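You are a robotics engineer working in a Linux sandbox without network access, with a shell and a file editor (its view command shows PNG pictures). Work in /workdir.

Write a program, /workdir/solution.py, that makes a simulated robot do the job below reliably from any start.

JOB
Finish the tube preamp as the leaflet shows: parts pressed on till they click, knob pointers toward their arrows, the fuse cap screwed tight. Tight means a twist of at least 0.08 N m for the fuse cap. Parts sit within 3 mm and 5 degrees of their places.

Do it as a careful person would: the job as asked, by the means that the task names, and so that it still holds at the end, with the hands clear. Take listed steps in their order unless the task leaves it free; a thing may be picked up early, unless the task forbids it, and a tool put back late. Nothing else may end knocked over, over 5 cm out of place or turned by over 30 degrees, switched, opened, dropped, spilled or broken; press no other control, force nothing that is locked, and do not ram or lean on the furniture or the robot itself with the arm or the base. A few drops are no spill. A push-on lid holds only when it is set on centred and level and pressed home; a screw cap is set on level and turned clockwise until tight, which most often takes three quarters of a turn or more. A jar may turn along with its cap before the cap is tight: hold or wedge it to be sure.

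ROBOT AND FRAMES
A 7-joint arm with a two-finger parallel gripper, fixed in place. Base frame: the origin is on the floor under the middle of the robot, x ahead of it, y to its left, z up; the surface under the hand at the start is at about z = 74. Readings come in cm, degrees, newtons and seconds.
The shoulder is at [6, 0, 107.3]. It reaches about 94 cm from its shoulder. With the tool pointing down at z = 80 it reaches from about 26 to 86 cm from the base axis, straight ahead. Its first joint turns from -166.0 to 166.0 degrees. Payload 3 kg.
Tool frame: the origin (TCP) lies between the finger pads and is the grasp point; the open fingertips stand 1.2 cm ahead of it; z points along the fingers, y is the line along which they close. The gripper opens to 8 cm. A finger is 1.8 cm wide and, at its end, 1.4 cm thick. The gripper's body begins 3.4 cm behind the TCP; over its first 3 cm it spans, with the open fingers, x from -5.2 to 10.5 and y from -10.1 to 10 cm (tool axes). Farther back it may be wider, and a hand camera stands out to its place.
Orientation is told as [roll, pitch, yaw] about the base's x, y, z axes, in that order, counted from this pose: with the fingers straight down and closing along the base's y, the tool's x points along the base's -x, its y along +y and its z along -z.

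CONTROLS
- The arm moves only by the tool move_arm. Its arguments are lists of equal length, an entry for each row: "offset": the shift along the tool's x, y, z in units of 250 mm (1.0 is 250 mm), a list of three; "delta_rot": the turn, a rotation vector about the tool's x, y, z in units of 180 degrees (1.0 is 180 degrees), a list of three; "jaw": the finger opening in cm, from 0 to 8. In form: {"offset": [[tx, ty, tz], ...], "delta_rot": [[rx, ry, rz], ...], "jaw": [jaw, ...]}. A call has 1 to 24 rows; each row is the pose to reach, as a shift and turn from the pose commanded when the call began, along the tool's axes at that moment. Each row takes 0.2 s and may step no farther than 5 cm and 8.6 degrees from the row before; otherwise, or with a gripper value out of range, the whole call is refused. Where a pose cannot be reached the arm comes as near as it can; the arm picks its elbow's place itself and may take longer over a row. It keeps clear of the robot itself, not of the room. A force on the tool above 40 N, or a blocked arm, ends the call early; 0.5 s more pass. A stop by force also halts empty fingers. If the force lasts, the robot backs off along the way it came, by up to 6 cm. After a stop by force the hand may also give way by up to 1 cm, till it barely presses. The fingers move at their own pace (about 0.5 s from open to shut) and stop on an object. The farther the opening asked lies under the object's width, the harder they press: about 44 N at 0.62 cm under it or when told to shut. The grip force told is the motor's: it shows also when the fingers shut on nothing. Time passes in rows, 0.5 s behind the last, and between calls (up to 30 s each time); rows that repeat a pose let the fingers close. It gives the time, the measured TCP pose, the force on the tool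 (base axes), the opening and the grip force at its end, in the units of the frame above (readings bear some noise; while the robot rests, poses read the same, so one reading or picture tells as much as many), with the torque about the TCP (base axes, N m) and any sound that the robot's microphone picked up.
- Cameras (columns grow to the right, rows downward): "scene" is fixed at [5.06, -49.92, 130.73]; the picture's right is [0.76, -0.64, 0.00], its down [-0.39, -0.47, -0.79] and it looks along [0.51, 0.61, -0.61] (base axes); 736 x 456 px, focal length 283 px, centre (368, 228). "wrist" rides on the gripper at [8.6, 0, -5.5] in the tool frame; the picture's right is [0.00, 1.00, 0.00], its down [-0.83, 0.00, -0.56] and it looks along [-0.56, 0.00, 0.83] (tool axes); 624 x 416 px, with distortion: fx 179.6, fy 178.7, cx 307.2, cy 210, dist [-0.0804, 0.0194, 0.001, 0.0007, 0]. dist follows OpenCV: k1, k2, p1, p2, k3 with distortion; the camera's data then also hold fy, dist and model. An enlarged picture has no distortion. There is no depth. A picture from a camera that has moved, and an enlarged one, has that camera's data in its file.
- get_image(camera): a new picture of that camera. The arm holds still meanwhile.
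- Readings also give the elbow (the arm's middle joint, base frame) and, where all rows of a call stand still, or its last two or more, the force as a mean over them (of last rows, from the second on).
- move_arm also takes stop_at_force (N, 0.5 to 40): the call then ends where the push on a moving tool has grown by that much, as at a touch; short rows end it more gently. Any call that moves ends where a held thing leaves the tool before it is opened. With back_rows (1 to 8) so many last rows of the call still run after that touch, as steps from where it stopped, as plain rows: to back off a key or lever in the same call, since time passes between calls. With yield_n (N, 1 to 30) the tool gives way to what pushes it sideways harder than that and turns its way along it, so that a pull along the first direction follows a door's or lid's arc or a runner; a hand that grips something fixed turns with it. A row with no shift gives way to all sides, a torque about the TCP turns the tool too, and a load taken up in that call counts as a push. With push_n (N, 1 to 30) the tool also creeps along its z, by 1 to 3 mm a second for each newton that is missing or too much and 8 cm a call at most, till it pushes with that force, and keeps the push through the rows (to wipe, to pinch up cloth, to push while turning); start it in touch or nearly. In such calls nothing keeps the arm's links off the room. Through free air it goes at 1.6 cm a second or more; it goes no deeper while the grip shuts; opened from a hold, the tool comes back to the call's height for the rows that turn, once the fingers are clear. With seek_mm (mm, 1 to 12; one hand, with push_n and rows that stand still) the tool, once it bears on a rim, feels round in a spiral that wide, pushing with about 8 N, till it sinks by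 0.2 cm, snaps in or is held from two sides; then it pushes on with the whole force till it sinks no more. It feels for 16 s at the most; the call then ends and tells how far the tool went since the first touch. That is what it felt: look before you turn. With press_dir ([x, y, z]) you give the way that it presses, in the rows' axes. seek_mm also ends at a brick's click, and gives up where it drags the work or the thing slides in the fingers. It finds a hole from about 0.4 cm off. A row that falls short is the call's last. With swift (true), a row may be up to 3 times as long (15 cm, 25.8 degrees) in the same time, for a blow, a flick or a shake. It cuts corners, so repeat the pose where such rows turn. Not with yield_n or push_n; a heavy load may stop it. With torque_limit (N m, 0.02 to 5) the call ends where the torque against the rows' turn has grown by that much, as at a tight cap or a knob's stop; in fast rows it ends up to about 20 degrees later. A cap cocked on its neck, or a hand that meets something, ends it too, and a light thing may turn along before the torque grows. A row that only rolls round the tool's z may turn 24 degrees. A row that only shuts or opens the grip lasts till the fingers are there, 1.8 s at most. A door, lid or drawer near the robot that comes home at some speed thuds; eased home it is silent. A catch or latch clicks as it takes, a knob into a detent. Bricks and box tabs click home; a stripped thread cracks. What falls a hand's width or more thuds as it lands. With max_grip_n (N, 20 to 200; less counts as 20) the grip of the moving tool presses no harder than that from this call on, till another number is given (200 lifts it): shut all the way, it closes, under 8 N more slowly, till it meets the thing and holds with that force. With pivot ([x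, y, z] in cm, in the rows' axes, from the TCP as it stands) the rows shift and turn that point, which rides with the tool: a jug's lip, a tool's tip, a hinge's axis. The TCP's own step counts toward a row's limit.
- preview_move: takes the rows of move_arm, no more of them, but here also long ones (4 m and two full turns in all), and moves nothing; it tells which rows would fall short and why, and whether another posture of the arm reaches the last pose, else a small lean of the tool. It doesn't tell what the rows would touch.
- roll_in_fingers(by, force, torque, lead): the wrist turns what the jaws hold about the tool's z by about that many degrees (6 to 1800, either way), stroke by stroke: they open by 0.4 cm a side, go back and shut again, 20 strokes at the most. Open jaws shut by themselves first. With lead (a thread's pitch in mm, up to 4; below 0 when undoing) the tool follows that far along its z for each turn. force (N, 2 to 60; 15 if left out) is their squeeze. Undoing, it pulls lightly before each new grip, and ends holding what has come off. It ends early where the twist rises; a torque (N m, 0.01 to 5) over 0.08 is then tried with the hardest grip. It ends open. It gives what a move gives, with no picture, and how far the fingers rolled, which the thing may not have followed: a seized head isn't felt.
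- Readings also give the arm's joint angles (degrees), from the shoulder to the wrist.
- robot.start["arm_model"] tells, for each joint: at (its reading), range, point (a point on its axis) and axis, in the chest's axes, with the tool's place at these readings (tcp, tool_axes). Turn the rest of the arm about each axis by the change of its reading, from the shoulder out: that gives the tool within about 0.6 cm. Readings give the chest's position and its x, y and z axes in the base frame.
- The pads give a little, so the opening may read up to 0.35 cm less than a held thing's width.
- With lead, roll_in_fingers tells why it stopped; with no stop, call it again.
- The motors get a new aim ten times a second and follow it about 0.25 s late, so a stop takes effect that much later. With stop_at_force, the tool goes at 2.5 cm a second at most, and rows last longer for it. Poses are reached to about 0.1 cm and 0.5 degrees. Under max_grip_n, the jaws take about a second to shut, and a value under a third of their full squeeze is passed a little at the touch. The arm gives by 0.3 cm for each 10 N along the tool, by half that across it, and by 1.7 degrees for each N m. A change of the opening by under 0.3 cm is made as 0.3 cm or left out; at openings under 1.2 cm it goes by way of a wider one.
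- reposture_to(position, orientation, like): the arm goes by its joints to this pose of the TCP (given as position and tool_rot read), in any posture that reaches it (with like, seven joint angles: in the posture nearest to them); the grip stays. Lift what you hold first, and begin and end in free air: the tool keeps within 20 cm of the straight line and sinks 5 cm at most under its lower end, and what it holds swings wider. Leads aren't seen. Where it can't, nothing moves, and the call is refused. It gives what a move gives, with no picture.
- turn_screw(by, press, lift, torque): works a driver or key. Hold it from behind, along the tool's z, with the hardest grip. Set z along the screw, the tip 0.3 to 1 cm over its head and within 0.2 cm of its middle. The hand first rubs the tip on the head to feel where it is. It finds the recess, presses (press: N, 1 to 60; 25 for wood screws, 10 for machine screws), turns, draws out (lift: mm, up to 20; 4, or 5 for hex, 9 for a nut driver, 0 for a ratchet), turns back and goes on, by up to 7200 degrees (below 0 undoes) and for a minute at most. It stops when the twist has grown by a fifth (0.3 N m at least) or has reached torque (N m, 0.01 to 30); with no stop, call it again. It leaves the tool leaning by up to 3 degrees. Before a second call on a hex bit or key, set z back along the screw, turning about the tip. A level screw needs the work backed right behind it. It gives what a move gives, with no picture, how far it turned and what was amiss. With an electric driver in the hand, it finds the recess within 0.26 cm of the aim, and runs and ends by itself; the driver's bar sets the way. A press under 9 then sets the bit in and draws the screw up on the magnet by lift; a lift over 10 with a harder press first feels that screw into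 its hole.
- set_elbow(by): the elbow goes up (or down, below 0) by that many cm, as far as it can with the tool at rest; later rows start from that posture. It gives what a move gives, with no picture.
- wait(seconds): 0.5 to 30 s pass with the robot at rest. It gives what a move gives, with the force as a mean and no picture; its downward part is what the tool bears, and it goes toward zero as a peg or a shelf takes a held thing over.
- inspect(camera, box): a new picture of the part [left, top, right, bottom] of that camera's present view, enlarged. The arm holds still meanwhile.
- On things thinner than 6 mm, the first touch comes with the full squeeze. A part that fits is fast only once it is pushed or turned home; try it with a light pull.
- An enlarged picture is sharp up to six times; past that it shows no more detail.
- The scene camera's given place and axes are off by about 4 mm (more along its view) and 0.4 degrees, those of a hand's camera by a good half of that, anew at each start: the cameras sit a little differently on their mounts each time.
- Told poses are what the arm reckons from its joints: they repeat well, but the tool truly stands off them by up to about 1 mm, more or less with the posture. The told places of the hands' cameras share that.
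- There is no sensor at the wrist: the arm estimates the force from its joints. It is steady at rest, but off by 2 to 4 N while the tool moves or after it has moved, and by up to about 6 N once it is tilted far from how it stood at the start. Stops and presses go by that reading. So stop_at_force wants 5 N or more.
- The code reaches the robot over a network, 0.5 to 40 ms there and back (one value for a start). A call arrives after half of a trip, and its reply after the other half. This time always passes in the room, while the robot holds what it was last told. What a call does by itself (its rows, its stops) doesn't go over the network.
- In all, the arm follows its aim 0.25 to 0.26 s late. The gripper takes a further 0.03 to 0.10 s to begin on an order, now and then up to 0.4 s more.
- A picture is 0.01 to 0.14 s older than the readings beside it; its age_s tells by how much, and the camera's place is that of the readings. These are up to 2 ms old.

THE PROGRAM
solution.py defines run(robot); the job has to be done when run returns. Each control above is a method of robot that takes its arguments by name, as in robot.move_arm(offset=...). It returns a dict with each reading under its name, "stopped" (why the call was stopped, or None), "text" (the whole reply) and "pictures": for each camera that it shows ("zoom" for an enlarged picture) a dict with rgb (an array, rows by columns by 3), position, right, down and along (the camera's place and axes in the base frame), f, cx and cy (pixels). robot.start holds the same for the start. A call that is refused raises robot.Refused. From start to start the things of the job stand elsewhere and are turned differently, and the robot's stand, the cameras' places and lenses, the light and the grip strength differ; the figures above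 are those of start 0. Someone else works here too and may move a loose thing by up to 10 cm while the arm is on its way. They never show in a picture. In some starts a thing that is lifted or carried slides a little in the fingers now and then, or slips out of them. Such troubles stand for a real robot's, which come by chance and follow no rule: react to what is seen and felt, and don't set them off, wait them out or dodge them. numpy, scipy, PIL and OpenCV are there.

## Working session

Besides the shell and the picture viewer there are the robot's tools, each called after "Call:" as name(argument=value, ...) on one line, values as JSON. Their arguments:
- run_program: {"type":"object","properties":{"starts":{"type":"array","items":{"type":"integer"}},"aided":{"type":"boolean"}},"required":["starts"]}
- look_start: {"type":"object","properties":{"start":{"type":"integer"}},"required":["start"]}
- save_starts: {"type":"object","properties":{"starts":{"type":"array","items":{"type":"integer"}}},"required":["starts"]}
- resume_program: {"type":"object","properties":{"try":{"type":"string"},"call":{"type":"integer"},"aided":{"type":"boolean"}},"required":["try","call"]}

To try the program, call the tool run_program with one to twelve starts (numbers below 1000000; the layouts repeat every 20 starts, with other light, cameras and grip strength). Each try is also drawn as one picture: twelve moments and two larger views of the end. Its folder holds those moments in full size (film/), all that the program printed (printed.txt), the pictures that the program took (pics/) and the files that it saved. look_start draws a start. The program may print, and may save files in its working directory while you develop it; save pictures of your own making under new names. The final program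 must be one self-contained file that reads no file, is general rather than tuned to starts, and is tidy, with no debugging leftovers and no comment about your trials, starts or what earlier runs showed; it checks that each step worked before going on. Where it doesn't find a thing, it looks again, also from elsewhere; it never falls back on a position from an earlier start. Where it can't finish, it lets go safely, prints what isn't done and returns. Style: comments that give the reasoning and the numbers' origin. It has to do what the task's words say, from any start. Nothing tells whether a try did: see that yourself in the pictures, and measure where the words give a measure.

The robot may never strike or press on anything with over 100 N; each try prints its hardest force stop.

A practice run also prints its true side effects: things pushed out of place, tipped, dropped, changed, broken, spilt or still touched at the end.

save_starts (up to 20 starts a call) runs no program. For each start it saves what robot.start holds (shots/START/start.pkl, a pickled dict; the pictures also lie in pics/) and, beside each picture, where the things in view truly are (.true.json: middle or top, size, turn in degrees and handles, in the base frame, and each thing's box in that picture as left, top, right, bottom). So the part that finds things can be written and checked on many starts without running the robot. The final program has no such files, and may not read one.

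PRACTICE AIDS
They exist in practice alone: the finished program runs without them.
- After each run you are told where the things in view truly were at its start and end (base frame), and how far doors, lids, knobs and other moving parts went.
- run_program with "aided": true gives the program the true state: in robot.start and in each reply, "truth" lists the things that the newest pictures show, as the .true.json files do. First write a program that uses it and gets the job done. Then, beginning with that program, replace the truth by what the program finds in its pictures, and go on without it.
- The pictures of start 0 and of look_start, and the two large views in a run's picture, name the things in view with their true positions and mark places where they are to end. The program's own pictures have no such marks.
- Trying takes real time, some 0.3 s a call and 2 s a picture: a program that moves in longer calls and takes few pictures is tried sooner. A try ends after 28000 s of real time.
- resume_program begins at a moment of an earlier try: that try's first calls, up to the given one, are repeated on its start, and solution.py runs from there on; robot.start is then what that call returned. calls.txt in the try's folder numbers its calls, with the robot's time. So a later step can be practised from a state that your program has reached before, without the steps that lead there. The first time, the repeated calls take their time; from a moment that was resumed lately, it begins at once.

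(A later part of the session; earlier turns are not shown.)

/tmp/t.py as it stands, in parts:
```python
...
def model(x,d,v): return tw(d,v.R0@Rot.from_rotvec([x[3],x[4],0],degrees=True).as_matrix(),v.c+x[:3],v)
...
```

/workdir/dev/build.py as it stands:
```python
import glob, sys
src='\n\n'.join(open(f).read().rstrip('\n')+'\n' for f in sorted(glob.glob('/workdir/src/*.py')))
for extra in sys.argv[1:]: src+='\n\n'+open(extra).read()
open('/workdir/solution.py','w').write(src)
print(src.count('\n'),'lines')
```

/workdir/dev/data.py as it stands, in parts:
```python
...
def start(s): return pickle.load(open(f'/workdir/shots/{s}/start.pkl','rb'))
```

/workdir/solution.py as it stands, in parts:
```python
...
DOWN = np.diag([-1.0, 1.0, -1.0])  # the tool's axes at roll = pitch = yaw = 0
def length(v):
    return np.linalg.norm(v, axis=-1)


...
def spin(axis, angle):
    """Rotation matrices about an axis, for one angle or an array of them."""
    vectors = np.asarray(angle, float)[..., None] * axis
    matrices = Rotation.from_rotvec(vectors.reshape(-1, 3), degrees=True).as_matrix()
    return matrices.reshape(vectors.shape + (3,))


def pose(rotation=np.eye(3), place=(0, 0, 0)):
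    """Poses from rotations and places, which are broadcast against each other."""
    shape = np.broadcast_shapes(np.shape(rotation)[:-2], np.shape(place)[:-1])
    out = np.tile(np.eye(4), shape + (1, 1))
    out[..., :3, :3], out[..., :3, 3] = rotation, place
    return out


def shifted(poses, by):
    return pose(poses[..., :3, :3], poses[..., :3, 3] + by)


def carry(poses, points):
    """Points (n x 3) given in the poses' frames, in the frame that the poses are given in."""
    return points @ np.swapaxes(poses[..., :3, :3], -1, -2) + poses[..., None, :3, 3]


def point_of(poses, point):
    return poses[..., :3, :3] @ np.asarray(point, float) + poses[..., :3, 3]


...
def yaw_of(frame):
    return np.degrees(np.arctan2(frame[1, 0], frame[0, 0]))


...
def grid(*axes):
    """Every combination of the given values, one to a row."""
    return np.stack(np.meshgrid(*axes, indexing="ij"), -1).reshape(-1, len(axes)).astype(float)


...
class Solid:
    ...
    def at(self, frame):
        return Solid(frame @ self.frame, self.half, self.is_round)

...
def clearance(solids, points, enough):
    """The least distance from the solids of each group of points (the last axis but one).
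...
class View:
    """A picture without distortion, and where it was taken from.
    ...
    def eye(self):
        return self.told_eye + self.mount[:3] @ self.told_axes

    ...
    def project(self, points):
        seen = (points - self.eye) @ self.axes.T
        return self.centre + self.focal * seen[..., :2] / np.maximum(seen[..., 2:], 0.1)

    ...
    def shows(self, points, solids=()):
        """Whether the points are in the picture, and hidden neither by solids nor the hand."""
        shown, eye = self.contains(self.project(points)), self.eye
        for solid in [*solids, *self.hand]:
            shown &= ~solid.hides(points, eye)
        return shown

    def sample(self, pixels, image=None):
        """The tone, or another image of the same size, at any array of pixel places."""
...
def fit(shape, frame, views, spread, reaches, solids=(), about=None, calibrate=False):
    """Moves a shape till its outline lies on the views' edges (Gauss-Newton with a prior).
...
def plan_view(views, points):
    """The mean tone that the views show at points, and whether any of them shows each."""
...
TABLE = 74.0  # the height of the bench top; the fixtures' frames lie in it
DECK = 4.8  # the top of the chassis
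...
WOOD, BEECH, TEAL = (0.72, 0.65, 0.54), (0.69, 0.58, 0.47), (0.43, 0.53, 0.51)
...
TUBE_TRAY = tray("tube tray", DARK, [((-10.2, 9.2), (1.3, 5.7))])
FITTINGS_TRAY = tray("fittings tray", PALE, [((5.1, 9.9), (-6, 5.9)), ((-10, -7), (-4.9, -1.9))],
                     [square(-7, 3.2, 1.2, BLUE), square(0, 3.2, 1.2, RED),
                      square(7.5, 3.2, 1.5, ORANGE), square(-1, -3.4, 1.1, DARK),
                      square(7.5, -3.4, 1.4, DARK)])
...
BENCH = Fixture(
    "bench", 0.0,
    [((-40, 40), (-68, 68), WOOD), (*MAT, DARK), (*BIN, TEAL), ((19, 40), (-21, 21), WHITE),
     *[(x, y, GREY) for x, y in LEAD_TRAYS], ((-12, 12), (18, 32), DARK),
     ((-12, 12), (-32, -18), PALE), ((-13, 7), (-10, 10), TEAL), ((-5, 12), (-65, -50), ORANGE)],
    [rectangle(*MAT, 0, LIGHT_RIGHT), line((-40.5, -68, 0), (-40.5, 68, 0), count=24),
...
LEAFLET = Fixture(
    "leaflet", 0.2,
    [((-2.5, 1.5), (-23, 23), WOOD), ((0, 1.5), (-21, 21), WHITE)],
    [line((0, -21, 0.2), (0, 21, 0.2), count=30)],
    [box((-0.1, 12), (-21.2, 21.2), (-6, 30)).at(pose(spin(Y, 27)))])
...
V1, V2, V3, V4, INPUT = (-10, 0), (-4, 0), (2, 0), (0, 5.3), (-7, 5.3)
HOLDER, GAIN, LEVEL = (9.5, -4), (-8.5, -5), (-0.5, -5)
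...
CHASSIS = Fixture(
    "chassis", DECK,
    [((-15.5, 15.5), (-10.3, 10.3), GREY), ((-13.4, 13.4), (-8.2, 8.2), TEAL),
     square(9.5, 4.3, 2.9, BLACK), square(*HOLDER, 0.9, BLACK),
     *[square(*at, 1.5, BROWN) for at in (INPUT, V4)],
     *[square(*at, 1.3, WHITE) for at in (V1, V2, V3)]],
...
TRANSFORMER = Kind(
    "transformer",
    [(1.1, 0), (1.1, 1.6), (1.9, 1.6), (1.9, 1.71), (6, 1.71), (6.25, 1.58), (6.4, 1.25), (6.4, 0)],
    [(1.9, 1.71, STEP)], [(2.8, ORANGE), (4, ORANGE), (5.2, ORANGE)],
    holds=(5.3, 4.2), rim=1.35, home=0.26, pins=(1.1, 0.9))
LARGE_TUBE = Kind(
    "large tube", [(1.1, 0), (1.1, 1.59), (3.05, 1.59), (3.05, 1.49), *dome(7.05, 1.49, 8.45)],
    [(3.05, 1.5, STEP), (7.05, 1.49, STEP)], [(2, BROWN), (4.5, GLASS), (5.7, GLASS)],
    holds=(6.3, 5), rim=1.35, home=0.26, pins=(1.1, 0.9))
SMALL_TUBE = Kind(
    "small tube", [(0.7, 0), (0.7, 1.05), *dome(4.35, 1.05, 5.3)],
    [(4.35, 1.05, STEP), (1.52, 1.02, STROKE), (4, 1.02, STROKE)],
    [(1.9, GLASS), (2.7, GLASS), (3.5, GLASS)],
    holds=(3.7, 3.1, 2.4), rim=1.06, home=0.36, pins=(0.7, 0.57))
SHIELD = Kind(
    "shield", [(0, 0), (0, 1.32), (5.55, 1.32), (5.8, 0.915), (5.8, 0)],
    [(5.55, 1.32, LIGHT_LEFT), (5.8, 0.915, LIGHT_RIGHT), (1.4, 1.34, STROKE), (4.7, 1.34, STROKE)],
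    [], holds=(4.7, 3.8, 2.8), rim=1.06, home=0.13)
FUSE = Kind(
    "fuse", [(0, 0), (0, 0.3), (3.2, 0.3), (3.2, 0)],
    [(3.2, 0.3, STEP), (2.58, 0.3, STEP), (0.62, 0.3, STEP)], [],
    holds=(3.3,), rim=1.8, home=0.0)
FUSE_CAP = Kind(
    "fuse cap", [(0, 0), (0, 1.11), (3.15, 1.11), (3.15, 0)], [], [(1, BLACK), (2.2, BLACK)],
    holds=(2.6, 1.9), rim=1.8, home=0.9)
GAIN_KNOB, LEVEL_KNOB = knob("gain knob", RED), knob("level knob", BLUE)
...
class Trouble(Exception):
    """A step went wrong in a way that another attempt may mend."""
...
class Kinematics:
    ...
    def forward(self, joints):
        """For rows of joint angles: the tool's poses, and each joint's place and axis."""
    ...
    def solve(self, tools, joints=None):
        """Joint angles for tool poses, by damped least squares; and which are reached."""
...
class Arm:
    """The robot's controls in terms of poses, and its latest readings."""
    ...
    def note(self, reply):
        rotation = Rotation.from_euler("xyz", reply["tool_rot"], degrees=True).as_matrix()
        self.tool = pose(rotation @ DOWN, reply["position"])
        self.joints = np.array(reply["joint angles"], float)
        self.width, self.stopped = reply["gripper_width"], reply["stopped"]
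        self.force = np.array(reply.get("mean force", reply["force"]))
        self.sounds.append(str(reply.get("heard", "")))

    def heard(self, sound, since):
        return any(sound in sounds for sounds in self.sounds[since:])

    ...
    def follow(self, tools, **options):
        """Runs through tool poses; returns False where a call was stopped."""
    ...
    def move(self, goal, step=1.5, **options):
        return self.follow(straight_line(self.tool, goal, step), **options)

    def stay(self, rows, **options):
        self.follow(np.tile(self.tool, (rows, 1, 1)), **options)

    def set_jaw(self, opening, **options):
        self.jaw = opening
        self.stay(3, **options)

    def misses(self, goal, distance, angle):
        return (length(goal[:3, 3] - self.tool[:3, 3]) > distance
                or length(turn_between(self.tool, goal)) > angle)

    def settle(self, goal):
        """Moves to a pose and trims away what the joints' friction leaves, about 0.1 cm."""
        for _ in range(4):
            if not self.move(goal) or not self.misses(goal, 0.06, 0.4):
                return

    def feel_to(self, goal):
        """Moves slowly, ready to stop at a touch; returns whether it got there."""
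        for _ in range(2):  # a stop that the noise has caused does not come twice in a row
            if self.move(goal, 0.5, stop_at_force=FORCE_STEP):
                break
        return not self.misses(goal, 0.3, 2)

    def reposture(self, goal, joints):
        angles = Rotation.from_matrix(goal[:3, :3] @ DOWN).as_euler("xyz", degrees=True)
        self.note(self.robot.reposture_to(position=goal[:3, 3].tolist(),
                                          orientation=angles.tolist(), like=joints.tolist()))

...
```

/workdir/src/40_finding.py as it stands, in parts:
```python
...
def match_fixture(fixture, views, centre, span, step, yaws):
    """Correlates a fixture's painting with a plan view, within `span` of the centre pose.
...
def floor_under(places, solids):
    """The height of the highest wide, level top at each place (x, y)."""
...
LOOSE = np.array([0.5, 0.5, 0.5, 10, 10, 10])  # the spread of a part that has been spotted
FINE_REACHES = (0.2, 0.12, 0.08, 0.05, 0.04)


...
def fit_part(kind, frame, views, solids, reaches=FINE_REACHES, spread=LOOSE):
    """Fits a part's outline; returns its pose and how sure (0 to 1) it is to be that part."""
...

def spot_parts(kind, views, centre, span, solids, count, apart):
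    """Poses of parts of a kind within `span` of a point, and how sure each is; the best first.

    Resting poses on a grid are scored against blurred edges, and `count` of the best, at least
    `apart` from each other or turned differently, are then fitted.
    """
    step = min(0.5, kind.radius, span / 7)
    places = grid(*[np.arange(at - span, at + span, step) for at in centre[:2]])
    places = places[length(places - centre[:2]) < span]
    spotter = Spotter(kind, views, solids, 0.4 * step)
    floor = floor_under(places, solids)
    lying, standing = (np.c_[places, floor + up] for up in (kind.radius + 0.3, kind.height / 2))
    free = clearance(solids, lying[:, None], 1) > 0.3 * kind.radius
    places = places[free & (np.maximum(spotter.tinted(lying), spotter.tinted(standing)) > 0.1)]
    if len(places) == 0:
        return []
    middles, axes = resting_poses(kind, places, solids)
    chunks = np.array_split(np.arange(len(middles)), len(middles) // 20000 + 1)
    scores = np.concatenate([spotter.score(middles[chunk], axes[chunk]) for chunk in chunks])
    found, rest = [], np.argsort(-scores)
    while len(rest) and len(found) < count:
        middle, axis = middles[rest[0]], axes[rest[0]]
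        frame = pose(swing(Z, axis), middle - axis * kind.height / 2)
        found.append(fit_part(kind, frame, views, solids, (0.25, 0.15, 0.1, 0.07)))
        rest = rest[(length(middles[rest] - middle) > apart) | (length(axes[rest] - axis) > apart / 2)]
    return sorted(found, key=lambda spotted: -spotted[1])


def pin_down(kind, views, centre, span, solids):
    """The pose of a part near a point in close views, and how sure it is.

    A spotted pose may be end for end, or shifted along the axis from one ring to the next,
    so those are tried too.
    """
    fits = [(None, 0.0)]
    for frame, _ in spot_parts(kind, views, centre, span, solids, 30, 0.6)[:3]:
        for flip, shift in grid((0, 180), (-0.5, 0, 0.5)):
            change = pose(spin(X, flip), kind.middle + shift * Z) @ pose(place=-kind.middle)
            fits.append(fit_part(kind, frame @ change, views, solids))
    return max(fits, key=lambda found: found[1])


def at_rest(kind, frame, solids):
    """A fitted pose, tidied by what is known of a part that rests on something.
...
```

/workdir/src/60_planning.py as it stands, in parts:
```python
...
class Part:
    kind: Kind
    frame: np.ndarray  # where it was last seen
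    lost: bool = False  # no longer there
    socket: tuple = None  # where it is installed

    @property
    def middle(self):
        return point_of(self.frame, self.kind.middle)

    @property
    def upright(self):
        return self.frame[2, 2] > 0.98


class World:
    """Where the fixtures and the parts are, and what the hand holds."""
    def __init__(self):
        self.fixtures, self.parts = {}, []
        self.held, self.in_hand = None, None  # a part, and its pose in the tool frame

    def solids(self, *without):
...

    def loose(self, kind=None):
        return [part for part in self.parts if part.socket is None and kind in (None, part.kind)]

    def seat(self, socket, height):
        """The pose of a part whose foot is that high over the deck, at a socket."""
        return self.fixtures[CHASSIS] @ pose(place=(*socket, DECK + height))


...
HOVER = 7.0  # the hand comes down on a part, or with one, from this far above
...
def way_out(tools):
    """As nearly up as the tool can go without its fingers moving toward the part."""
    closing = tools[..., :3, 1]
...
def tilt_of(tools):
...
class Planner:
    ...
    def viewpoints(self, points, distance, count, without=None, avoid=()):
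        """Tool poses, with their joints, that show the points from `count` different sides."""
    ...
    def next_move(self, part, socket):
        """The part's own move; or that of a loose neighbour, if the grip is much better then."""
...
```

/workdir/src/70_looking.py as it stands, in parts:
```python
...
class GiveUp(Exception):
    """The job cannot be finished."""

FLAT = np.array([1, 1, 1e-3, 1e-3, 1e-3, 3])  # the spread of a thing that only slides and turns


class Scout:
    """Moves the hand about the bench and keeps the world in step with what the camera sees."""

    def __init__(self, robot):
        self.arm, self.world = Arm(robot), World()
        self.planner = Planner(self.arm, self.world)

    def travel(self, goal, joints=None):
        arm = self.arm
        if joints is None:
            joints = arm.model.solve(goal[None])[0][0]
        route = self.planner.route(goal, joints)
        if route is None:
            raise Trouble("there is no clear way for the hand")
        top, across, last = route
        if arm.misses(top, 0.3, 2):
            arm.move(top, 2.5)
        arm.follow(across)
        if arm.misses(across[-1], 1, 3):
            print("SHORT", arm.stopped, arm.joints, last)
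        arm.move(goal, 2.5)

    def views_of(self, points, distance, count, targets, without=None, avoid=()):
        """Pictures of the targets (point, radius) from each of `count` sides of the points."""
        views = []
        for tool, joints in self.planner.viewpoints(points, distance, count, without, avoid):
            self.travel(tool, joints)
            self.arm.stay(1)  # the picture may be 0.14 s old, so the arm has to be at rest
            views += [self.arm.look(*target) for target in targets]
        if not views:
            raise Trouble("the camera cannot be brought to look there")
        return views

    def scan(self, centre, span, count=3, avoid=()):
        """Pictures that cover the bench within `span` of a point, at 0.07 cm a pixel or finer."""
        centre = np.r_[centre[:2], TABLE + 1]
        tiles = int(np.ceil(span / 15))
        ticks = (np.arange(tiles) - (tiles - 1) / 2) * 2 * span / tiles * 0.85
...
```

```bash
cd /workdir && python3 - <<'EOF'
f='/workdir/src/70_looking.py'; s=open(f).read()
a=s.index('FLAT = np.array')
s=s[:a]+'''FLAT = np.array([1, 1, 1e-3, 1e-3, 1e-3, 3])  # the spread of a thing that only slides and turns
SURE = 0.4  # close views of a part fit it to 0.45 or more, and clutter to less than this

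# Where to look first for the parts that stand in the trays: the foot, in the tray's frame.
STOCK = [(FITTINGS_TRAY, TRANSFORMER, (7.5, 3.2, 0.8)), (FITTINGS_TRAY, LARGE_TUBE, (7.5, -3.4, 0.8)),
         (FITTINGS_TRAY, GAIN_KNOB, (0, 3.2, 0.5)), (FITTINGS_TRAY, LEVEL_KNOB, (-7, 3.2, 0.5)),
         (FITTINGS_TRAY, FUSE_CAP, (-1, -3.4, 0.5)), (FITTINGS_TRAY, FUSE, (-8.5, -3.4, 0.5)),
         *[(TUBE_TRAY, SHIELD, (x, -3.2, 0.5)) for x in (-7.5, -0.5, 6.5)]]


class Scout:
    """Moves the hand about the bench and keeps the world in step with what the camera sees."""

    def __init__(self, robot):
        self.arm, self.world = Arm(robot), World()
        self.planner = Planner(self.arm, self.world)

    def check_hold(self):
        """Notices a part that has slipped out: the fingers have closed past its width."""
        arm, world = self.arm, self.world
        if world.held and arm.width < world.grip.width - min(0.6, world.grip.width / 2):
            part, world.held = world.held, None
            part.frame, part.lost = arm.tool @ world.in_hand, True
            raise Trouble(f"the {part.kind.name} slipped out of the fingers")

    def travel(self, goal, joints=None):
        arm = self.arm
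        if joints is None:
            joints = arm.model.solve(goal[None])[0][0]
        route = self.planner.route(goal, joints)
        if route is None:
            raise Trouble("there is no clear way for the hand")
        top, across, last = route
        if arm.misses(top, 0.3, 2):
            arm.move(top, 2.5)
            self.check_hold()
        arm.follow(across)
        self.check_hold()
        if arm.misses(across[-1], 1, 3):
            # The arm has run into a joint's limit. A change of posture may sink by 5 and
            # swing wide, so it is made well above everything.
            height = max(TABLE + 30 - across[-1, 2, 3], 0)
            arm.move(shifted(arm.tool, Z * max(TABLE + 30 - arm.tool[2, 3], 0)), 2.5)
            arm.reposture(shifted(across[-1], Z * height), last)
        arm.move(goal, 2.5)
        self.check_hold()
        if arm.misses(goal, 1, 3):
            raise Trouble("the hand did not get where it was sent")

    def look(self, point, radius):
        self.arm.stay(1)  # a picture may be 0.14 s old, so the arm has to be at rest
        return self.arm.look(point, radius)

    def views_of(self, points, distance, count, targets, without=None, avoid=()):
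        """Pictures of the targets (point, radius) from each of `count` sides of the points."""
        views = []
        for tool, joints in self.planner.viewpoints(points, distance, count, without, avoid):
            self.travel(tool, joints)
            views += [self.look(*targets[0])] + [self.arm.look(*target) for target in targets[1:]]
        if not views:
            raise Trouble("the camera cannot be brought to look there")
        return views

    def close_views(self, point, radius, count=2, without=None, avoid=()):
        points = point + grid((-1.5, 1.5), (-1.5, 1.5), [0.8])
        return self.views_of(points, 17, count, [(point, radius)], without, avoid)

    def scan(self, centre, span, count=3, avoid=()):
        """Pictures that cover the bench within `span` of a point, at 0.07 cm a pixel or finer."""
        centre = np.r_[centre[:2], TABLE + 1]
        tiles = int(np.ceil(span / 15))
        ticks = (np.arange(tiles) - (tiles - 1) / 2) * 2 * span / tiles * 0.85
        targets = [(centre + offset, span / tiles * 1.1) for offset in grid(ticks, ticks, [0])]
        rim = centre + 0.8 * span * spin(Z, np.arange(0, 360, 30)) @ X
        return self.views_of(rim, 20 + 0.6 * span, count, targets, avoid=avoid)

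    def find_bench(self):
        """From the scene camera; failing that, from a sweep of the wrist camera as well."""
        arm = self.arm
        views = [View(arm.robot.start["pictures"]["scene"], np.zeros(6))]
        for turn in (0, 35, -70, None):
            frame, likeness = match_fixture(BENCH, views, pose(place=(40, 0, TABLE)), 70, 2,
                                            range(0, 360, 5))
            if likeness > 0.42:
                self.world.place(BENCH, frame)
                # Till it is measured, the leaflet is kept clear of as if it stood well forward.
                self.world.place(LEAFLET, frame @ pose(place=(15, 0, 0)))
                return
            if turn is None:
                raise GiveUp("the bench is not in sight")
            arm.move(pose(spin(Z, turn)) @ arm.tool, 3)
            views.append(self.look(point_of(arm.tool @ arm.lens, 30 * Z), 99))

    def place_fixture(self, fixture, views, guess, span, step, yaws):
        """Matches and fits a fixture within `span` of a guess, with more pictures if need be."""
        for attempt in range(3):
            frame, likeness = match_fixture(fixture, views, guess, span + 4 * attempt, step, yaws)
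            if likeness > 0.25:
                return self.world.place(fixture, fit(fixture, frame, views, FLAT, WIDE_REACHES)[0])
            views = views + self.scan(guess[:3, 3], 25, 1, [view.eye for view in views])
        raise GiveUp(f"the {fixture.name} is not in sight")

    def follow_fixtures(self, views):
        """Takes a new place for the chassis or a tray where the views fit that clearly better."""
        for fixture in (CHASSIS, TUBE_TRAY, FITTINGS_TRAY):
            old = self.world.fixtures[fixture]
            if plan_view(views, carry(old, grid((-8, 0, 8), (-5, 5), [fixture.level])))[1].mean() > 0.6:
                new, likeness = match_fixture(fixture, views, old, 13, 0.6, range(-45, 46, 3))
                new, share = fit(fixture, new, views, FLAT, WIDE_REACHES)
                if likeness > 0.3 and share > 1.3 * fit(fixture, old, views, FLAT / 20, [0.07])[1]:
                    self.world.place(fixture, new)

    def measure_light(self, views):
        """The light's tint, from the bare wood in front of the leaflet and beside the mat."""
        wood = np.vstack([grid(np.arange(3, 15), np.arange(-40, 40, 2), [0.2]),
                          grid(np.arange(-30, 0, 2), [-22, -20, -18, 34, 36, 38], [0.2])])
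        wood, solids = carry(self.world.fixtures[BENCH], wood), self.world.solids()
        tones = [view.sample(view.project(wood))[view.shows(wood, solids)] for view in views]
        self.arm.light[:] = np.median(np.vstack(tones), 0) / WOOD

    def measure_chassis(self):
        """Fits the chassis from four sides, which also tells how the camera sits on its mount."""
        world = self.world
        for _ in range(3):
            frame = world.fixtures[CHASSIS]
            views = self.views_of(carry(frame, grid((-10, 10), (-6, 6), [DECK + 2])), 21, 4,
                                  [(point_of(frame, DECK * Z), 12)])
            self.place_fixture(CHASSIS, views, frame, 13, 0.7, range(0, 360, 5))
            mount = self.arm.mount.copy()
            frame, share = fit(CHASSIS, world.fixtures[CHASSIS], views, FLAT,
                               (0.3, 0.3, 0.2, 0.2, 0.1, 0.1, 0.05, 0.03), world.on_deck(),
                               calibrate=True)
            if share > 0.45:
                return world.place(CHASSIS, frame)
            self.arm.mount[:] = mount
        raise GiveUp("the chassis cannot be made out")

    def take_stock(self, tray, views):
        """Fits a tray and the parts that belong in it; any that is not there counts as lost."""
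        world = self.world
        self.place_fixture(tray, views, world.fixtures[tray], 13, 0.5, range(-30, 31, 3))
        parts = [Part(kind, world.fixtures[tray] @ pose(place=foot))
                 for holder, kind, foot in STOCK if holder is tray]
        world.parts += parts
        for part in parts:
            part.frame, sure = fit_standing(part.kind, part.frame, views, world.solids(part))
            part.lost = sure < 0.3

    def survey(self):
        world = self.world
        self.find_bench()
        bench, views = world.fixtures[BENCH], []
        for y in (-22, 22):
            views += self.views_of(carry(bench, grid((-20, 15), (y - 18, y + 18), [1])), 40, 1,
                                   [(point_of(bench, (-3, y + aside, 1)), 24) for aside in (-10, 10)])
        self.place_fixture(BENCH, views, bench, 4, 0.7, range(-6, 7))
        for fixture, place, span, step, yaws in (
                (CHASSIS, (0, 0, 0), 25, 0.7, range(0, 360, 5)),
                (TUBE_TRAY, (0, 25, 0), 15, 0.5, range(-30, 31, 3)),
                (FITTINGS_TRAY, (0, -25, 0), 15, 0.5, range(-30, 31, 3)),
                (LEAFLET, (19, 0, 0), 6, 0.3, range(-10, 11))):
            self.place_fixture(fixture, views, world.fixtures[BENCH] @ pose(place=place),
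                               span, step, yaws)
        self.measure_light(views)
        self.measure_chassis()
        fittings = self.scan(world.fixtures[FITTINGS_TRAY][:3, 3], 14, 2)
        self.take_stock(FITTINGS_TRAY, fittings)
        # The small tubes have rolled out of their rack, as far as 21 from the tray's middle.
        tubes = self.scan(world.fixtures[TUBE_TRAY][:3, 3], 25)
        self.take_stock(TUBE_TRAY, tubes)
        world.place(BENCH, fit(BENCH, world.fixtures[BENCH], views + fittings + tubes, FLAT,
                               WIDE_REACHES, world.solids()[1:])[0])
        world.parts += [Part(SMALL_TUBE, world.fixtures[TUBE_TRAY], lost=True) for _ in range(3)]
        self.pick_out(SMALL_TUBE, tubes, world.fixtures[TUBE_TRAY][:3, 3], 26)

    def examine(self, part, point):
        """Looks closely for a part near a point, and notes its pose if it is there."""
        kind, solids = part.kind, self.world.solids(part)
        radius = kind.height / 2 + 2.4
        views = self.close_views(point, radius, 2, part)
        frame, sure = pin_down(kind, views, point, 2.5, solids)
        if SURE - 0.12 < sure < SURE + 0.1:  # a third side settles a doubt
            point = point_of(frame, kind.middle)
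            views += self.close_views(point, radius, 1, part, [view.eye for view in views])
            frame, sure = pin_down(kind, views, point, 2.5, solids)
        if sure > SURE:
            frame = at_rest(kind, frame, solids)
            if kind.pointer and frame[2, 2] > 0.99:
                frame = fit_standing(kind, frame, views, solids)[0]
            part.frame, part.lost = frame, False
        return sure > SURE

    def pick_out(self, kind, views, centre, span):
        """Spots the lost parts of a kind in wide views, and examines the likeliest spots."""
        tried = []
        for frame, sure in spot_parts(kind, views, centre, span, self.world.solids(), 80, 1.5):
            lost = [part for part in self.world.loose(kind) if part.lost]
            middle = point_of(frame, kind.middle)
            if not lost or sure < 0.15 or len(tried) == 7:
                break
            if (all(length(middle - other) > 1.8 for other in tried)
                    and fits_in(kind, frame, self.world.solids())):
                tried.append(middle)
                self.examine(lost[0], middle)

    def find(self, part):
        """Finds a lost part: where it was, else ever wider round there, else on the whole bench."""
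        world, kind = self.world, part.kind
        last = part.middle
        last[2] = min(last[2], floor_under(last[None, :2], world.solids())[0] + kind.height / 2 + 0.8)
        if self.examine(part, last):
            return
        areas = carry(world.fixtures[BENCH], grid((-22, 8), (-40, 0, 40), [0]))
        for centre, span in [(last, 14), (last, 25), *[(area, 26) for area in areas]]:
            views = self.scan(centre, span)
            self.follow_fixtures(views)
            self.pick_out(kind, views, centre, span)
            if not part.lost:
                return
        raise GiveUp(f"a {kind.name} is nowhere in sight")
'''
open(f,'w').write(s)

f='/workdir/src/40_finding.py'; s=open(f).read()
s=s.replace('''FINE_REACHES = (0.2, 0.12, 0.08, 0.05, 0.04)
''','''WIDE_REACHES, FINE_REACHES = (0.5, 0.35, 0.25, 0.15, 0.1, 0.07), (0.2, 0.12, 0.08, 0.05, 0.04)
''')
s=s.replace('''def spot_parts(''','''def fit_standing(kind, frame, views, solids):
    """Fits a part that stands at a known height. A knob is first turned to where its top is lightest."""
    spread = np.array([0.4, 0.4, 0.01, 0.01, 0.01, 0.01])
    frame, sure = fit_part(kind, frame, views, solids, (0.3, *FINE_REACHES), spread)
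    if kind.pointer:
        turned = frame @ pose(spin(Z, np.arange(0, 360, 4)))
        stripes = carry(turned, grid([0], (0.5, 0.65, 0.8), [kind.height]))
        lightness = plan_view(views, stripes.reshape(-1, 3))[0].min(1).reshape(-1, 3).sum(1)
        frame, sure = fit_part(kind, turned[lightness.argmax()], views, solids, FINE_REACHES[1:],
                               spread + 10 * np.eye(6)[5])
    return frame, sure


def fits_in(kind, frame, solids):
    """Whether a part could be at a pose: its axis may not run into any solid. The lowest 1.5 of
    an upright one don't count, since it may stand in a hole."""
    heights = np.linspace(1.5 if frame[2, 2] > 0.98 else 0.5, kind.height - 0.3, 8)
    return clearance(solids, carry(frame, heights[:, None] * Z), 1) > 0.4 * kind.radius


def spot_parts(''')
s=s.replace('''    return max(fits, key=lambda found: found[1])
''','''    return max([found for found in fits if fits_in(kind, found[0], solids)],
               key=lambda found: found[1], default=(None, 0.0))
''').replace("    fits = [(None, 0.0)]\n","    fits = []\n")
open(f,'w').write(s)

f='/workdir/src/60_planning.py'; s=open(f).read()
s=s.replace('''        self.held, self.in_hand = None, None  # a part, and its pose in the tool frame
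''','''        self.held = self.grip = self.in_hand = None  # a part, and its pose in the tool frame

    def place(self, fixture, frame):
        """Notes a fixture's pose; what is installed on the chassis goes with it."""
        for part in self.parts:
            if fixture is CHASSIS and part.socket:
                part.frame = frame @ np.linalg.inv(self.fixtures[CHASSIS]) @ part.frame
        self.fixtures[fixture] = frame
''')
s=s.replace('''    def loose(self''','''    def on_deck(self):
        """What may hide the chassis's marks: its power transformer, and the parts on or over it."""
        return [CHASSIS.solids[1].at(self.fixtures[CHASSIS]),
                *[solid.at(part.frame) for part in self.parts if part.socket or part is self.held
                  for solid in part.kind.solids]]

    def loose(self''')
s=s.replace('''    lost: bool = False  # no longer there
''','''    lost: bool = False  # it has to be looked for before it is taken
''')
open(f,'w').write(s)
EOF
cat > src/80_job.py <<'EOF'
# ---------------------------------------------------------------------------------------------
# The job
# ---------------------------------------------------------------------------------------------

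STEPS = [(TRANSFORMER, INPUT), (LARGE_TUBE, V4),
         *[(kind, socket) for kind in (SMALL_TUBE, SHIELD) for socket in (V1, V2, V3)],
         (FUSE, HOLDER), (FUSE_CAP, HOLDER), (GAIN_KNOB, GAIN), (LEVEL_KNOB, LEVEL)]

GRIP_FORCE = 45  # holds against the hardest press, and does no harm to glass
LIGHT_PUSH = 9  # clear of the force reading's wander, and too little for any part to click
TIGHT = 0.12  # N m: half as much again as is asked of the cap


class Builder(Scout):
    """Takes the parts, and sets them down or installs them."""

    def take(self, part, grip):
        arm, world, kind = self.arm, self.world, part.kind
        arm.jaw = grip.opening
        taking, out = grip.taking, way_out(grip.taking)
        self.travel(shifted(taking, HOVER * out))
        # It may have been moved since it was last seen.
        views, solids = [self.look(part.middle, kind.height / 2 + 2)], world.solids(part)
        if part.upright:
            frame, sure = fit_standing(kind, part.frame, views, solids)
        else:
            frame, sure = fit_part(kind, part.frame, views, solids, spread=LOOSE / 3)
        shift = point_of(frame, kind.middle) - part.middle
        if (sure < 0.3 or length(shift) > 0.5) and not part.confirmed:
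            before, part.lost = part.middle, True
            self.find(part)
            part.confirmed = length(part.middle - before) < 0.3
            raise Trouble(f"the {kind.name} was not as it had been seen")
        if part.upright and sure >= 0.3:
            taking, part.frame = shifted(taking, shift), shifted(part.frame, shift)
        part.confirmed = False
        there = arm.feel_to(shifted(taking, 1.5 * out)) and arm.feel_to(taking)
        if there:
            arm.set_jaw(0, max_grip_n=GRIP_FORCE)
        # The pads give by up to 0.35; a crooked part reads wider.
        if not there or not -0.4 < arm.width - grip.width < 0.6:
            part.lost = True
            self.let_go(grip.opening)
            raise Trouble(f"the fingers did not get hold of the {kind.name}")
        world.held, world.grip, world.in_hand = part, grip, np.linalg.inv(grip.pose)
        if part.upright:  # the fingers have centred it along y; the rest is as it stood
            missed = (taking[:3, 3] - arm.tool[:3, 3]) @ arm.tool[:3, :3]
            world.in_hand = shifted(world.in_hand, missed * (1, 0, 1))
        self.reference = self.measure_in_hand()
        arm.move(shifted(arm.tool, 2.5 * out), 0.5)
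        self.check_hold()
        arm.move(shifted(taking, HOVER * out))
        self.check_hold()

    def let_go(self, opening):
        """Opens the fingers and draws the hand up from what they held."""
        arm = self.arm
        arm.set_jaw(opening)
        self.world.held = None
        arm.move(shifted(arm.tool, 2 * way_out(arm.tool)), 0.5)
        arm.move(shifted(arm.tool, (HOVER - 2) * way_out(arm.tool)))

    def measure_in_hand(self):
        """The held part's pose in the tool frame, as a picture shows it.

        Between flat pads it can only slide along them and swivel about their normal.
        """
        arm, world = self.arm, self.world
        kind, frame = world.held.kind, arm.tool @ world.in_hand
        view = self.look(point_of(frame, kind.middle), kind.height / 2 + 1.5)
        spread = np.array([0.3, 0.05, 0.3, 0.3, 5, 5 if kind.pointer else 0.3])
        frame, sure = fit(kind, frame, [view], spread, (0.3, *FINE_REACHES),
                          world.solids(), about=arm.tool)
        return np.linalg.inv(arm.tool) @ frame

    def follow_slide(self):
        self.measure_in_hand()

    def holding_at(self, frame):
        """The tool's pose that has the held part at a pose."""
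        return frame @ np.linalg.inv(self.world.in_hand)

    def set_down(self, part, goal):
        arm, world = self.arm, self.world
        self.travel(self.holding_at(shifted(goal, 3 * Z)))
        self.follow_slide()
        arm.feel_to(self.holding_at(shifted(goal, 0.5 * Z)))
        # Rows this short end the move within a few newtons of the touch.
        arm.move(self.holding_at(shifted(goal, -0.8 * Z)), 0.12, stop_at_force=7)
        self.check_hold()
        frame = arm.tool @ world.in_hand
        part.frame = shifted(goal, (frame - goal)[:3, 3] * (1, 1, 0))
        self.let_go(world.grip.opening + 0.6)
        part.lost = not part.upright  # it may roll

    def check_chassis(self, socket):
        """Refits the chassis round a socket; if it has been moved, it is found anew."""
        world = self.world
        world.held.frame = self.arm.tool @ world.in_hand
        view = self.look(world.seat(socket, 1)[:3, 3], 8)
        old = world.fixtures[CHASSIS]
        new, share = fit(CHASSIS, old, [view], FLAT / 5, FINE_REACHES, world.on_deck())
        return new, share

    def install(self, part, socket, goal):
        arm, world, kind = self.arm, self.world, part.kind
        # Its foot first meets the socket, or what stands in it already.
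        entry = max([kind.rim] + [other.kind.home + other.kind.height for other in world.parts
                                  if other.socket == socket]) - kind.home
        self.travel(self.holding_at(shifted(goal, max(entry + 1.5, 6) * Z)))
        self.check_chassis(socket)
        self.follow_slide()
        arm.feel_to(self.holding_at(shifted(goal, (entry + 0.6) * Z)))
        arm.settle(self.holding_at(shifted(goal, (entry + 0.5) * Z)))
        self.check_hold()
        since = len(arm.sounds)
        if not self.lower_in(goal, kind.rim - kind.home):
            arm.move(self.holding_at(shifted(goal, (entry + 2) * Z)), 0.5)
            raise Trouble(f"the {kind.name} did not go into its socket")
        if kind is FUSE_CAP:
            self.screw_tight()
        elif kind is not FUSE and not self.press_home(since):
            arm.move(self.holding_at(shifted(goal, (entry + 2) * Z)), 0.5)
            raise Trouble(f"the {kind.name} did not click")
        part.frame, part.socket = goal, socket
        self.let_go(world.grip.opening)

    def push(self, rows, force, **options):
        """Presses straight down, however the tool leans."""
        self.arm.stay(rows, push_n=force, press_dir=(-self.arm.tool[2, :3]).tolist(), **options)
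        self.check_hold()

    def lower_in(self, goal, depth):
        """Lowers the held part into a socket of that depth, feeling for the hole if it bears on
        the rim; returns whether it is more than half way in."""
        def height():
            return (self.arm.tool @ self.world.in_hand - goal)[2, 3]

        for _ in range(3):
            self.push(min(int(height() / 0.3) + 5, 24), LIGHT_PUSH)  # it creeps 0.3 a row
            if height() > depth / 2:
                self.push(3, LIGHT_PUSH, seek_mm=4)
            if height() < depth / 2:
                return True
        return False

    def press_home(self, since):
        """Presses ever harder till the part clicks."""
        arm = self.arm
        for force in (16, 20, 24, 27, 30):
            if arm.heard("snap", since):
                return True
            self.push(8, force)
        # The push ends at 30 N; each 0.1 farther adds about 3 N, short of the stop at 40.
        for _ in range(2):
            if not arm.heard("snap", since):
                arm.move(shifted(arm.tool, -0.1 * Z))
                arm.stay(3)
        return arm.heard("snap", since)

    def screw_tight(self):
        arm = self.arm
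        for _ in range(6):
            arm.note(arm.robot.roll_in_fingers(by=700, force=20, torque=TIGHT, lead=1.2))
            if arm.stopped and "twist" in arm.stopped:
                return
        raise Trouble("the fuse cap did not come tight")

    def advance(self, parts, socket):
        """Makes one move toward a socket, or toward standing up, with the handiest of the parts."""
        world = self.world
        for part in parts:
            if part.lost:
                self.find(part)

        def handiness(part):
            return part.upright, clearance(world.solids(part)[1:], part.middle[None] + Z, 9)

        for part in sorted(parts, key=handiness, reverse=True):
            if move := self.planner.next_move(part, socket):
                self.take(move.part, move.grip)
                if move.socket:
                    return self.install(move.part, move.socket, move.goal)
                return self.set_down(move.part, move.goal)
        raise Trouble(f"no grip can be had on the {parts[0].kind.name}")

    def work(self):
        world = self.world
        self.survey()
        # The tubes that lie about are stood up first, while nothing tall is on the chassis.
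        for _ in range(20):
            lying = [part for part in world.loose(SMALL_TUBE) if part.lost or not part.upright]
            if lying:
                self.attempt(lying, None)
        for kind, socket in STEPS:
            for _ in range(6):
                if not any(part.kind is kind and part.socket == socket for part in world.parts):
                    self.attempt(world.loose(kind), socket)

    def attempt(self, parts, socket):
        try:
            self.advance(parts, socket)
        except Trouble as trouble:
            print(trouble)
            if self.world.held:
                raise


def run(robot):
    Builder(robot).work()
EOF
python3 - <<'EOF'
f='/workdir/src/60_planning.py'; s=open(f).read()
s=s.replace('''    socket: tuple = None  # where it is installed
''','''    confirmed: bool = False  # a close look has just shown that it has not moved
    socket: tuple = None  # where it is installed
''')
open(f,'w').write(s)
EOF
cat > dev/trace.py <<'EOF'
# ---- development tracing (never part of the final file)
import pickle as _pk, time as _time, traceback as _tb
np.set_printoptions(precision=2, suppress=True, linewidth=200)
_LOG = []; _T = {'truth': [], 'n': 0, 'pics': 0, 't': 0, 'b': None}
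_out = open('trace.txt', 'w')
def say(*a): print(*a, file=_out, flush=True)
_NAMES = {'transformer': 'plug-in transformer', 'shield': 'tube shield'}
def true_of(kind, frame):
    m = point_of(frame, kind.middle); c = [t for t in _T['truth'] if t['name'] == _NAMES.get(kind.name, kind.name)]
    if not c: return 'no truth'
    t = min(c, key=lambda t: length(np.array(t['centre']) - m)); d = np.array(t['centre']) - m
    return 'true-est %s tilt %s/%.0f' % (d, t['tilt'], np.degrees(np.arccos(np.clip(frame[2, 2], -1, 1)))) + (' yaw %s/%.1f' % (t['yaw'], yaw_of(frame)) if kind.pointer else '')
class Spy:
    def __init__(s, r): s.r = r; s.start = r.start; s.Refused = r.Refused
    def __getattr__(s, name):
        def call(**kw):
            r = getattr(s.r, name)(**kw); _T['n'] += 1; _T['t'] = r.get('time_s', _T['t']); _T['last'] = r
            if name == 'inspect': _T['pics'] += 1; _T['truth'] = r.get('truth', [])
            elif r['stopped'] or r.get('heard') or name != 'move_arm' or 'push_n' in kw:
                b = _T['b']; h = (b.arm.tool @ b.world.in_hand)[2, 3] + r['position'][2] - b.arm.tool[2, 3] if b.world.held else 0
                say('     .', _T['n'], name if name != 'move_arm' else '', {k: v for k, v in kw.items() if k not in ('offset', 'delta_rot', 'jaw', 'press_dir', 'position', 'orientation', 'like')}, r['position'], 'foot %.2f' % h, 'F', r.get('mean force', r['force']), 'w', r['gripper_width'], (r['stopped'] or '')[:90], r.get('heard', ''), r['text'][-200:].replace('\n', '|') if name == 'roll_in_fingers' else '')
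            return r
        return call
def wrap_method(cls, name, before=None, after=None):
    f = getattr(cls, name)
    def g(self, *a, **k):
        if before: before(self, *a, **k)
        r = f(self, *a, **k)
        if after: after(self, r, *a, **k)
        return r
    setattr(cls, name, g)
def wrap_function(name, after):
    f = globals()[name]
    def g(*a, **k):
        r = f(*a, **k); after(r, *a, **k); return r
    globals()[name] = g
def stamp(): return '[c%d p%d t%.0f]' % (_T['n'], _T['pics'], _T['t'])
def _take(s, part, grip): say(stamp(), 'TAKE', part.kind.name, part.middle, 'ends' if grip.width > 4 else 'lean %.0f' % grip.lean, 'tilt %.0f short %.2f open %.2f room %.2f' % (tilt_of(grip.taking), length(grip.pose[:2, 3]), grip.opening, grip.room))
wrap_method(Builder, 'take', _take)
wrap_method(Builder, 'set_down', lambda s, p, g: say(stamp(), ' SET DOWN', 'upright' if g[2, 2] > .9 else 'lying', g[:3, 3]))
wrap_method(Builder, 'install', lambda s, p, so, g: say(stamp(), ' INSTALL', so, g[:3, 3]))
def _inhand(s, r):
    w = s.world; k = w.held.kind; T = s.arm.tool
    say('    in hand: width', s.arm.width, 'mid shift', point_of(r, k.middle) - point_of(w.in_hand, k.middle), 'foot', (r - w.in_hand)[:3, 3], 'turn', Rotation.from_matrix(r[:3, :3] @ w.in_hand[:3, :3].T).as_rotvec(degrees=True), '|', true_of(k, T @ w.in_hand))
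    _LOG.append(dict(what='hand', pic=_T['pics'], kind=k.name, tool=T, in_hand=w.in_hand, width=s.arm.width, truth=_T['truth']))
wrap_method(Builder, 'measure_in_hand', None, _inhand)
wrap_method(Builder, 'check_chassis', None, lambda s, r, so: say('    chassis share %.2f' % r[1], 'socket shift', point_of(r[0], (*so, 0)) - point_of(s.world.fixtures[CHASSIS], (*so, 0))) if r else None)
wrap_method(Scout, 'examine', None, lambda s, r, part, point: say(stamp(), '  examine', part.kind.name, point, r, true_of(part.kind, part.frame) if r else ''))
wrap_method(Scout, 'scan', lambda s, c, span, *a: say(stamp(), '  scan', c, span))
wrap_method(Arm, 'look', None, lambda s, r, *a: _LOG.append(dict(what='pic', pic=_T['pics'], tool=s.tool, width=s.width, truth=_T['truth'], parts=[(p.kind.name, p.frame, p.lost, p.socket, p is _T['b'].world.held) for p in _T['b'].world.parts])))
wrap_function('pin_down', lambda r, *a: say('    pin_down %.2f' % r[1]))
wrap_function('fit_standing', lambda r, k, f, v, so: say('    standing', k.name, 'sure %.2f' % r[1], 'shift', (r[0] - f)[:2, 3], true_of(k, r[0]) if len(v) == 1 else ''))
_init = Scout.__init__
def _new_init(s, robot): _T['b'] = s; _init(s, robot)
Scout.__init__ = _new_init
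wrap_method(Trouble, '__init__', lambda s, *a: say(stamp(), 'TROUBLE', *a))
_run = run
def run(robot):
    t = _time.process_time()
    try: _run(Spy(robot))
    except Exception: say(_tb.format_exc()); print(_tb.format_exc()[-600:])
    b = _T['b']; say(stamp(), 'END cpu %.0f' % (_time.process_time() - t))
    _pk.dump(dict(log=_LOG, mount=b.arm.mount, light=b.arm.light, fixtures={k.name: v for k, v in b.world.fixtures.items()}), open('log.pkl', 'wb'))
EOF
python3 dev/build.py dev/trace.py && python3 -m pyflakes solution.py 2>/dev/null | head; export OMP_NUM_THREADS=1; python3 dev/test_pin.py | cut -c1-200
```

```text
1875 lines
1 t 0.65 t0.53 s1.9 | t 0.47 t0.67 s1.1 | t 0.52 t0.68 s2.0 | f 0.12 t0.09 s-1.0 | f 0.29 t0.45 s-0.3 1.1s
25 t 0.40 t0.76 s-2.3 d0.5 a176 | t 0.55 t0.63 s1.9 | t 0.63 t0.62 s2.5 | f 0.32 t0.41 s-0.3 | f 0.39 t0.46 s-0.1 1.1s
27 t 0.58 t0.41 s-0.7 d0.1 a3 | t 0.62 t0.78 s0.4 | t 0.64 t0.72 s2.0 | f 0.20 t0.38 s-0.1 | false4 none 1.0s
28 t 0.61 t0.66 s0.8 | t 0.47 t0.75 s2.1 | t 0.55 t0.64 s1.5 | false3 none | f 0.13 t0.07 s0.1 1.0s
20 t 0.63 t0.65 s2.2 | t 0.49 t0.68 s0.6 | t 0.63 t0.66 s1.9 | f 0.29 t0.43 s0.2 | f 0.22 t0.27 s0.8 1.0s
22 t 0.72 t0.45 s2.1 | t 0.64 t0.79 s1.3 | t 0.63 t0.76 s0.9 | f 0.37 t0.51 s-0.1 | f 0.27 t0.33 s0.2 1.1s
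23 t 0.66 t0.69 s1.9 | t 0.49 t0.36 s-0.9 | t 0.51 t0.70 s0.7 | f 0.26 t0.70 s0.2 | f 0.37 t0.59 s-0.1 1.0s
24 t 0.72 t0.67 s1.5 | t 0.59 t0.72 s0.9 | t 0.53 t0.64 s2.0 | f 0.26 t0.38 s-0.4 | false4 none 1.0s
26 t 0.58 t0.73 s1.8 | t 0.69 t0.71 s2.0 | t 0.56 t0.79 s2.0 | f 0.18 t0.38 s0.4 | false4 none 1.1s
29 t 0.55 t0.65 s2.7 | t 0.43 t0.64 s1.1 | t 0.55 t0.66 s1.5 | f 0.31 t0.57 s0.1 | f 0.31 t0.59 s-0.1 1.1s
30 t 0.70 t0.73 s2.8 | t 0.55 t0.83 s2.8 | t 0.70 t0.73 s2.3 | f 0.36 t0.50 s-0.5 | f 0.40 t0.49 s-0.1 1.1s
31 t 0.65 t0.71 s1.8 | t 0.57 t0.72 s0.6 d0.1 a3 | t 0.62 t0.64 s2.1 | f 0.24 t0.27 s0.3 | f 0.22 t0.16 s-0.3 1.0s
32 t 0.72 t0.60 s1.9 | t 0.47 t0.71 s0.5 | t 0.71 t0.84 s3.1 | f 0.30 t0.62 s0.0 | false4 none 1.2s
33 t 0.46 t0.77 s0.5 | t 0.43 t0.45 s2.0 | t 0.45 t0.80 s0.6 | f 0.20 t0.49 s-0.3 | f 0.21 t0.35 s0.1 1.1s
35 t 0.63 t0.69 s2.4 | t 0.67 t0.66 s1.2 | t 0.63 t0.65 s1.9 | f 0.36 t0.51 s-0.0 0.6s
36 t 0.66 t0.78 s2.2 | t 0.67 t0.72 s1.9 | t 0.61 t0.82 s2.8 | f 0.25 t0.55 s0.1 | false4 none 1.0s
37 t 0.64 t0.59 s0.7 | t 0.55 t0.78 s0.5 | t 0.60 t0.49 s1.6 | f 0.22 t0.49 s-0.9 | f 0.21 t0.45 s-0.6 1.2s
38 t 0.52 t0.74 s2.1 | t 0.62 t0.84 s2.3 | t 0.62 t0.66 s1.0 | f 0.27 t0.43 s-0.2 | false4 none 1.1s
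```

```bash
cd /workdir && sed -i 's/heights = np.linspace(1.5 if frame\[2, 2\] > 0.98 else 0.5, kind.height - 0.3, 8)/heights = np.linspace(1.5 if frame[2, 2] > 0.98 else 0.8, kind.height - 0.5, 8)/; s/1) > 0.4 \* kind.radius/1) > 0.2 * kind.radius/' src/40_finding.py && export OMP_NUM_THREADS=1 && python3 dev/test_pin.py | grep -E "a1[0-9][0-9]|f 0.4" | cut -c1-200; python3 dev/build.py dev/trace.py
```

```text
30 t 0.70 t0.73 s2.8 | t 0.55 t0.83 s2.8 | t 0.70 t0.73 s2.3 | f 0.36 t0.50 s-0.5 | f 0.40 t0.49 s-0.1 1.2s
1875 lines
```

Call:
run_program(starts=[22], aided=true)

```text
start 22: the program ran to its end; ended at 520 s after 409 calls; force stops 0; side effects: pa shield2 is still touched; picture: runs/022_start22/film.png
truly, at the start (base frame, cm): preamp chassis middle [55.7, 15.6, 78.9], turned 162.0 degrees; small tube middle [59.1, 27.8, 75.1], turned -121.0 degrees; small tube middle [77.1, 44.5, 76.0], turned 2.0 degrees; small tube middle [70.2, 52.9, 75.0], turned 119.0 degrees; tube shield middle [56.5, 39.8, 77.2], turned -90.0 degrees; tube shield middle [63.5, 39.8, 77.2], turned -90.0 degrees; tube shield middle [70.5, 39.8, 77.2], turned -90.0 degrees; large tube middle [70.1, -10.5, 78.9], turned -92.0 degrees; plug-in transformer middle [70.3, -3.9, 77.9], turned -92.0 degrees; gain knob middle [62.8, -3.6, 75.5], turned -92.0 degrees; level knob middle [55.8, -3.4, 75.5], turned -92.0 degrees; fuse cap middle [61.6, -10.2, 76.1], turned -92.0 degrees; fittings tray middle [62.7, -6.8, 74.9], turned -92.0 degrees; orange polishing cloth middle [66.1, -38.4, 75.7], its own corners [[59.7, -32.3, 74.1], [57.1, -39.9, 74.6], [74.2, -40.6, 74.1], [70.6, -29.4, 74.1]], 26% lying open
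truly, at the end (base frame, cm): preamp chassis middle [55.7, 15.6, 78.9], turned 162.0 degrees; fuse middle [54.1, -9.9, 76.1], turned -92.0 degrees; small tube middle [53.8, 16.2, 81.8], turned -61.0 degrees; small tube middle [59.5, 14.4, 81.8], turned 99.0 degrees; small tube middle [65.3, 12.5, 81.8], turned -132.0 degrees; tube shield middle [56.5, 39.8, 77.2], turned -90.0 degrees; tube shield middle [63.5, 39.8, 77.2], turned -90.0 degrees; tube shield middle [65.3, 12.6, 82.6], turned -87.0 degrees; large tube middle [54.1, 10.5, 83.2], turned -42.0 degrees; plug-in transformer middle [60.8, 8.5, 82.2], turned -42.0 degrees; gain knob middle [62.8, -3.6, 75.5], turned -92.0 degrees; level knob middle [55.8, -3.4, 75.5], turned -92.0 degrees; fuse cap middle [61.6, -10.2, 76.1], turned -92.0 degrees; fittings tray middle [62.7, -6.8, 74.9], turned -92.0 degrees; preamp leaflet middle [91.6, 17.2, 87.3], turned -90.0 degrees; green plug middle [83.7, -8.0, 75.1], turned -90.0 degrees
^^^^^^^^^^^^^^^^^^^^^^^^^^^^^^^^^^^^
  File "solution.py", line 974, in follow
    self.note(self.robot.move_arm(**self.rows(rows), **options))
              ~~~~~~~~~~~~~~~~~~~^^^^^^^^^^^^^^^^^^^^^^^^^^^^^^
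  File "solution.py", line 1829, in call
    r = getattr(s.r, name)(**kw); _T['n'] += 1; _T['t'] = r.get('time_s', _T['t']); _T['last'] = r
           ~~~~~~~~~~~~^^
Refused: row 1 steps farther than a row can; nothing moved
```

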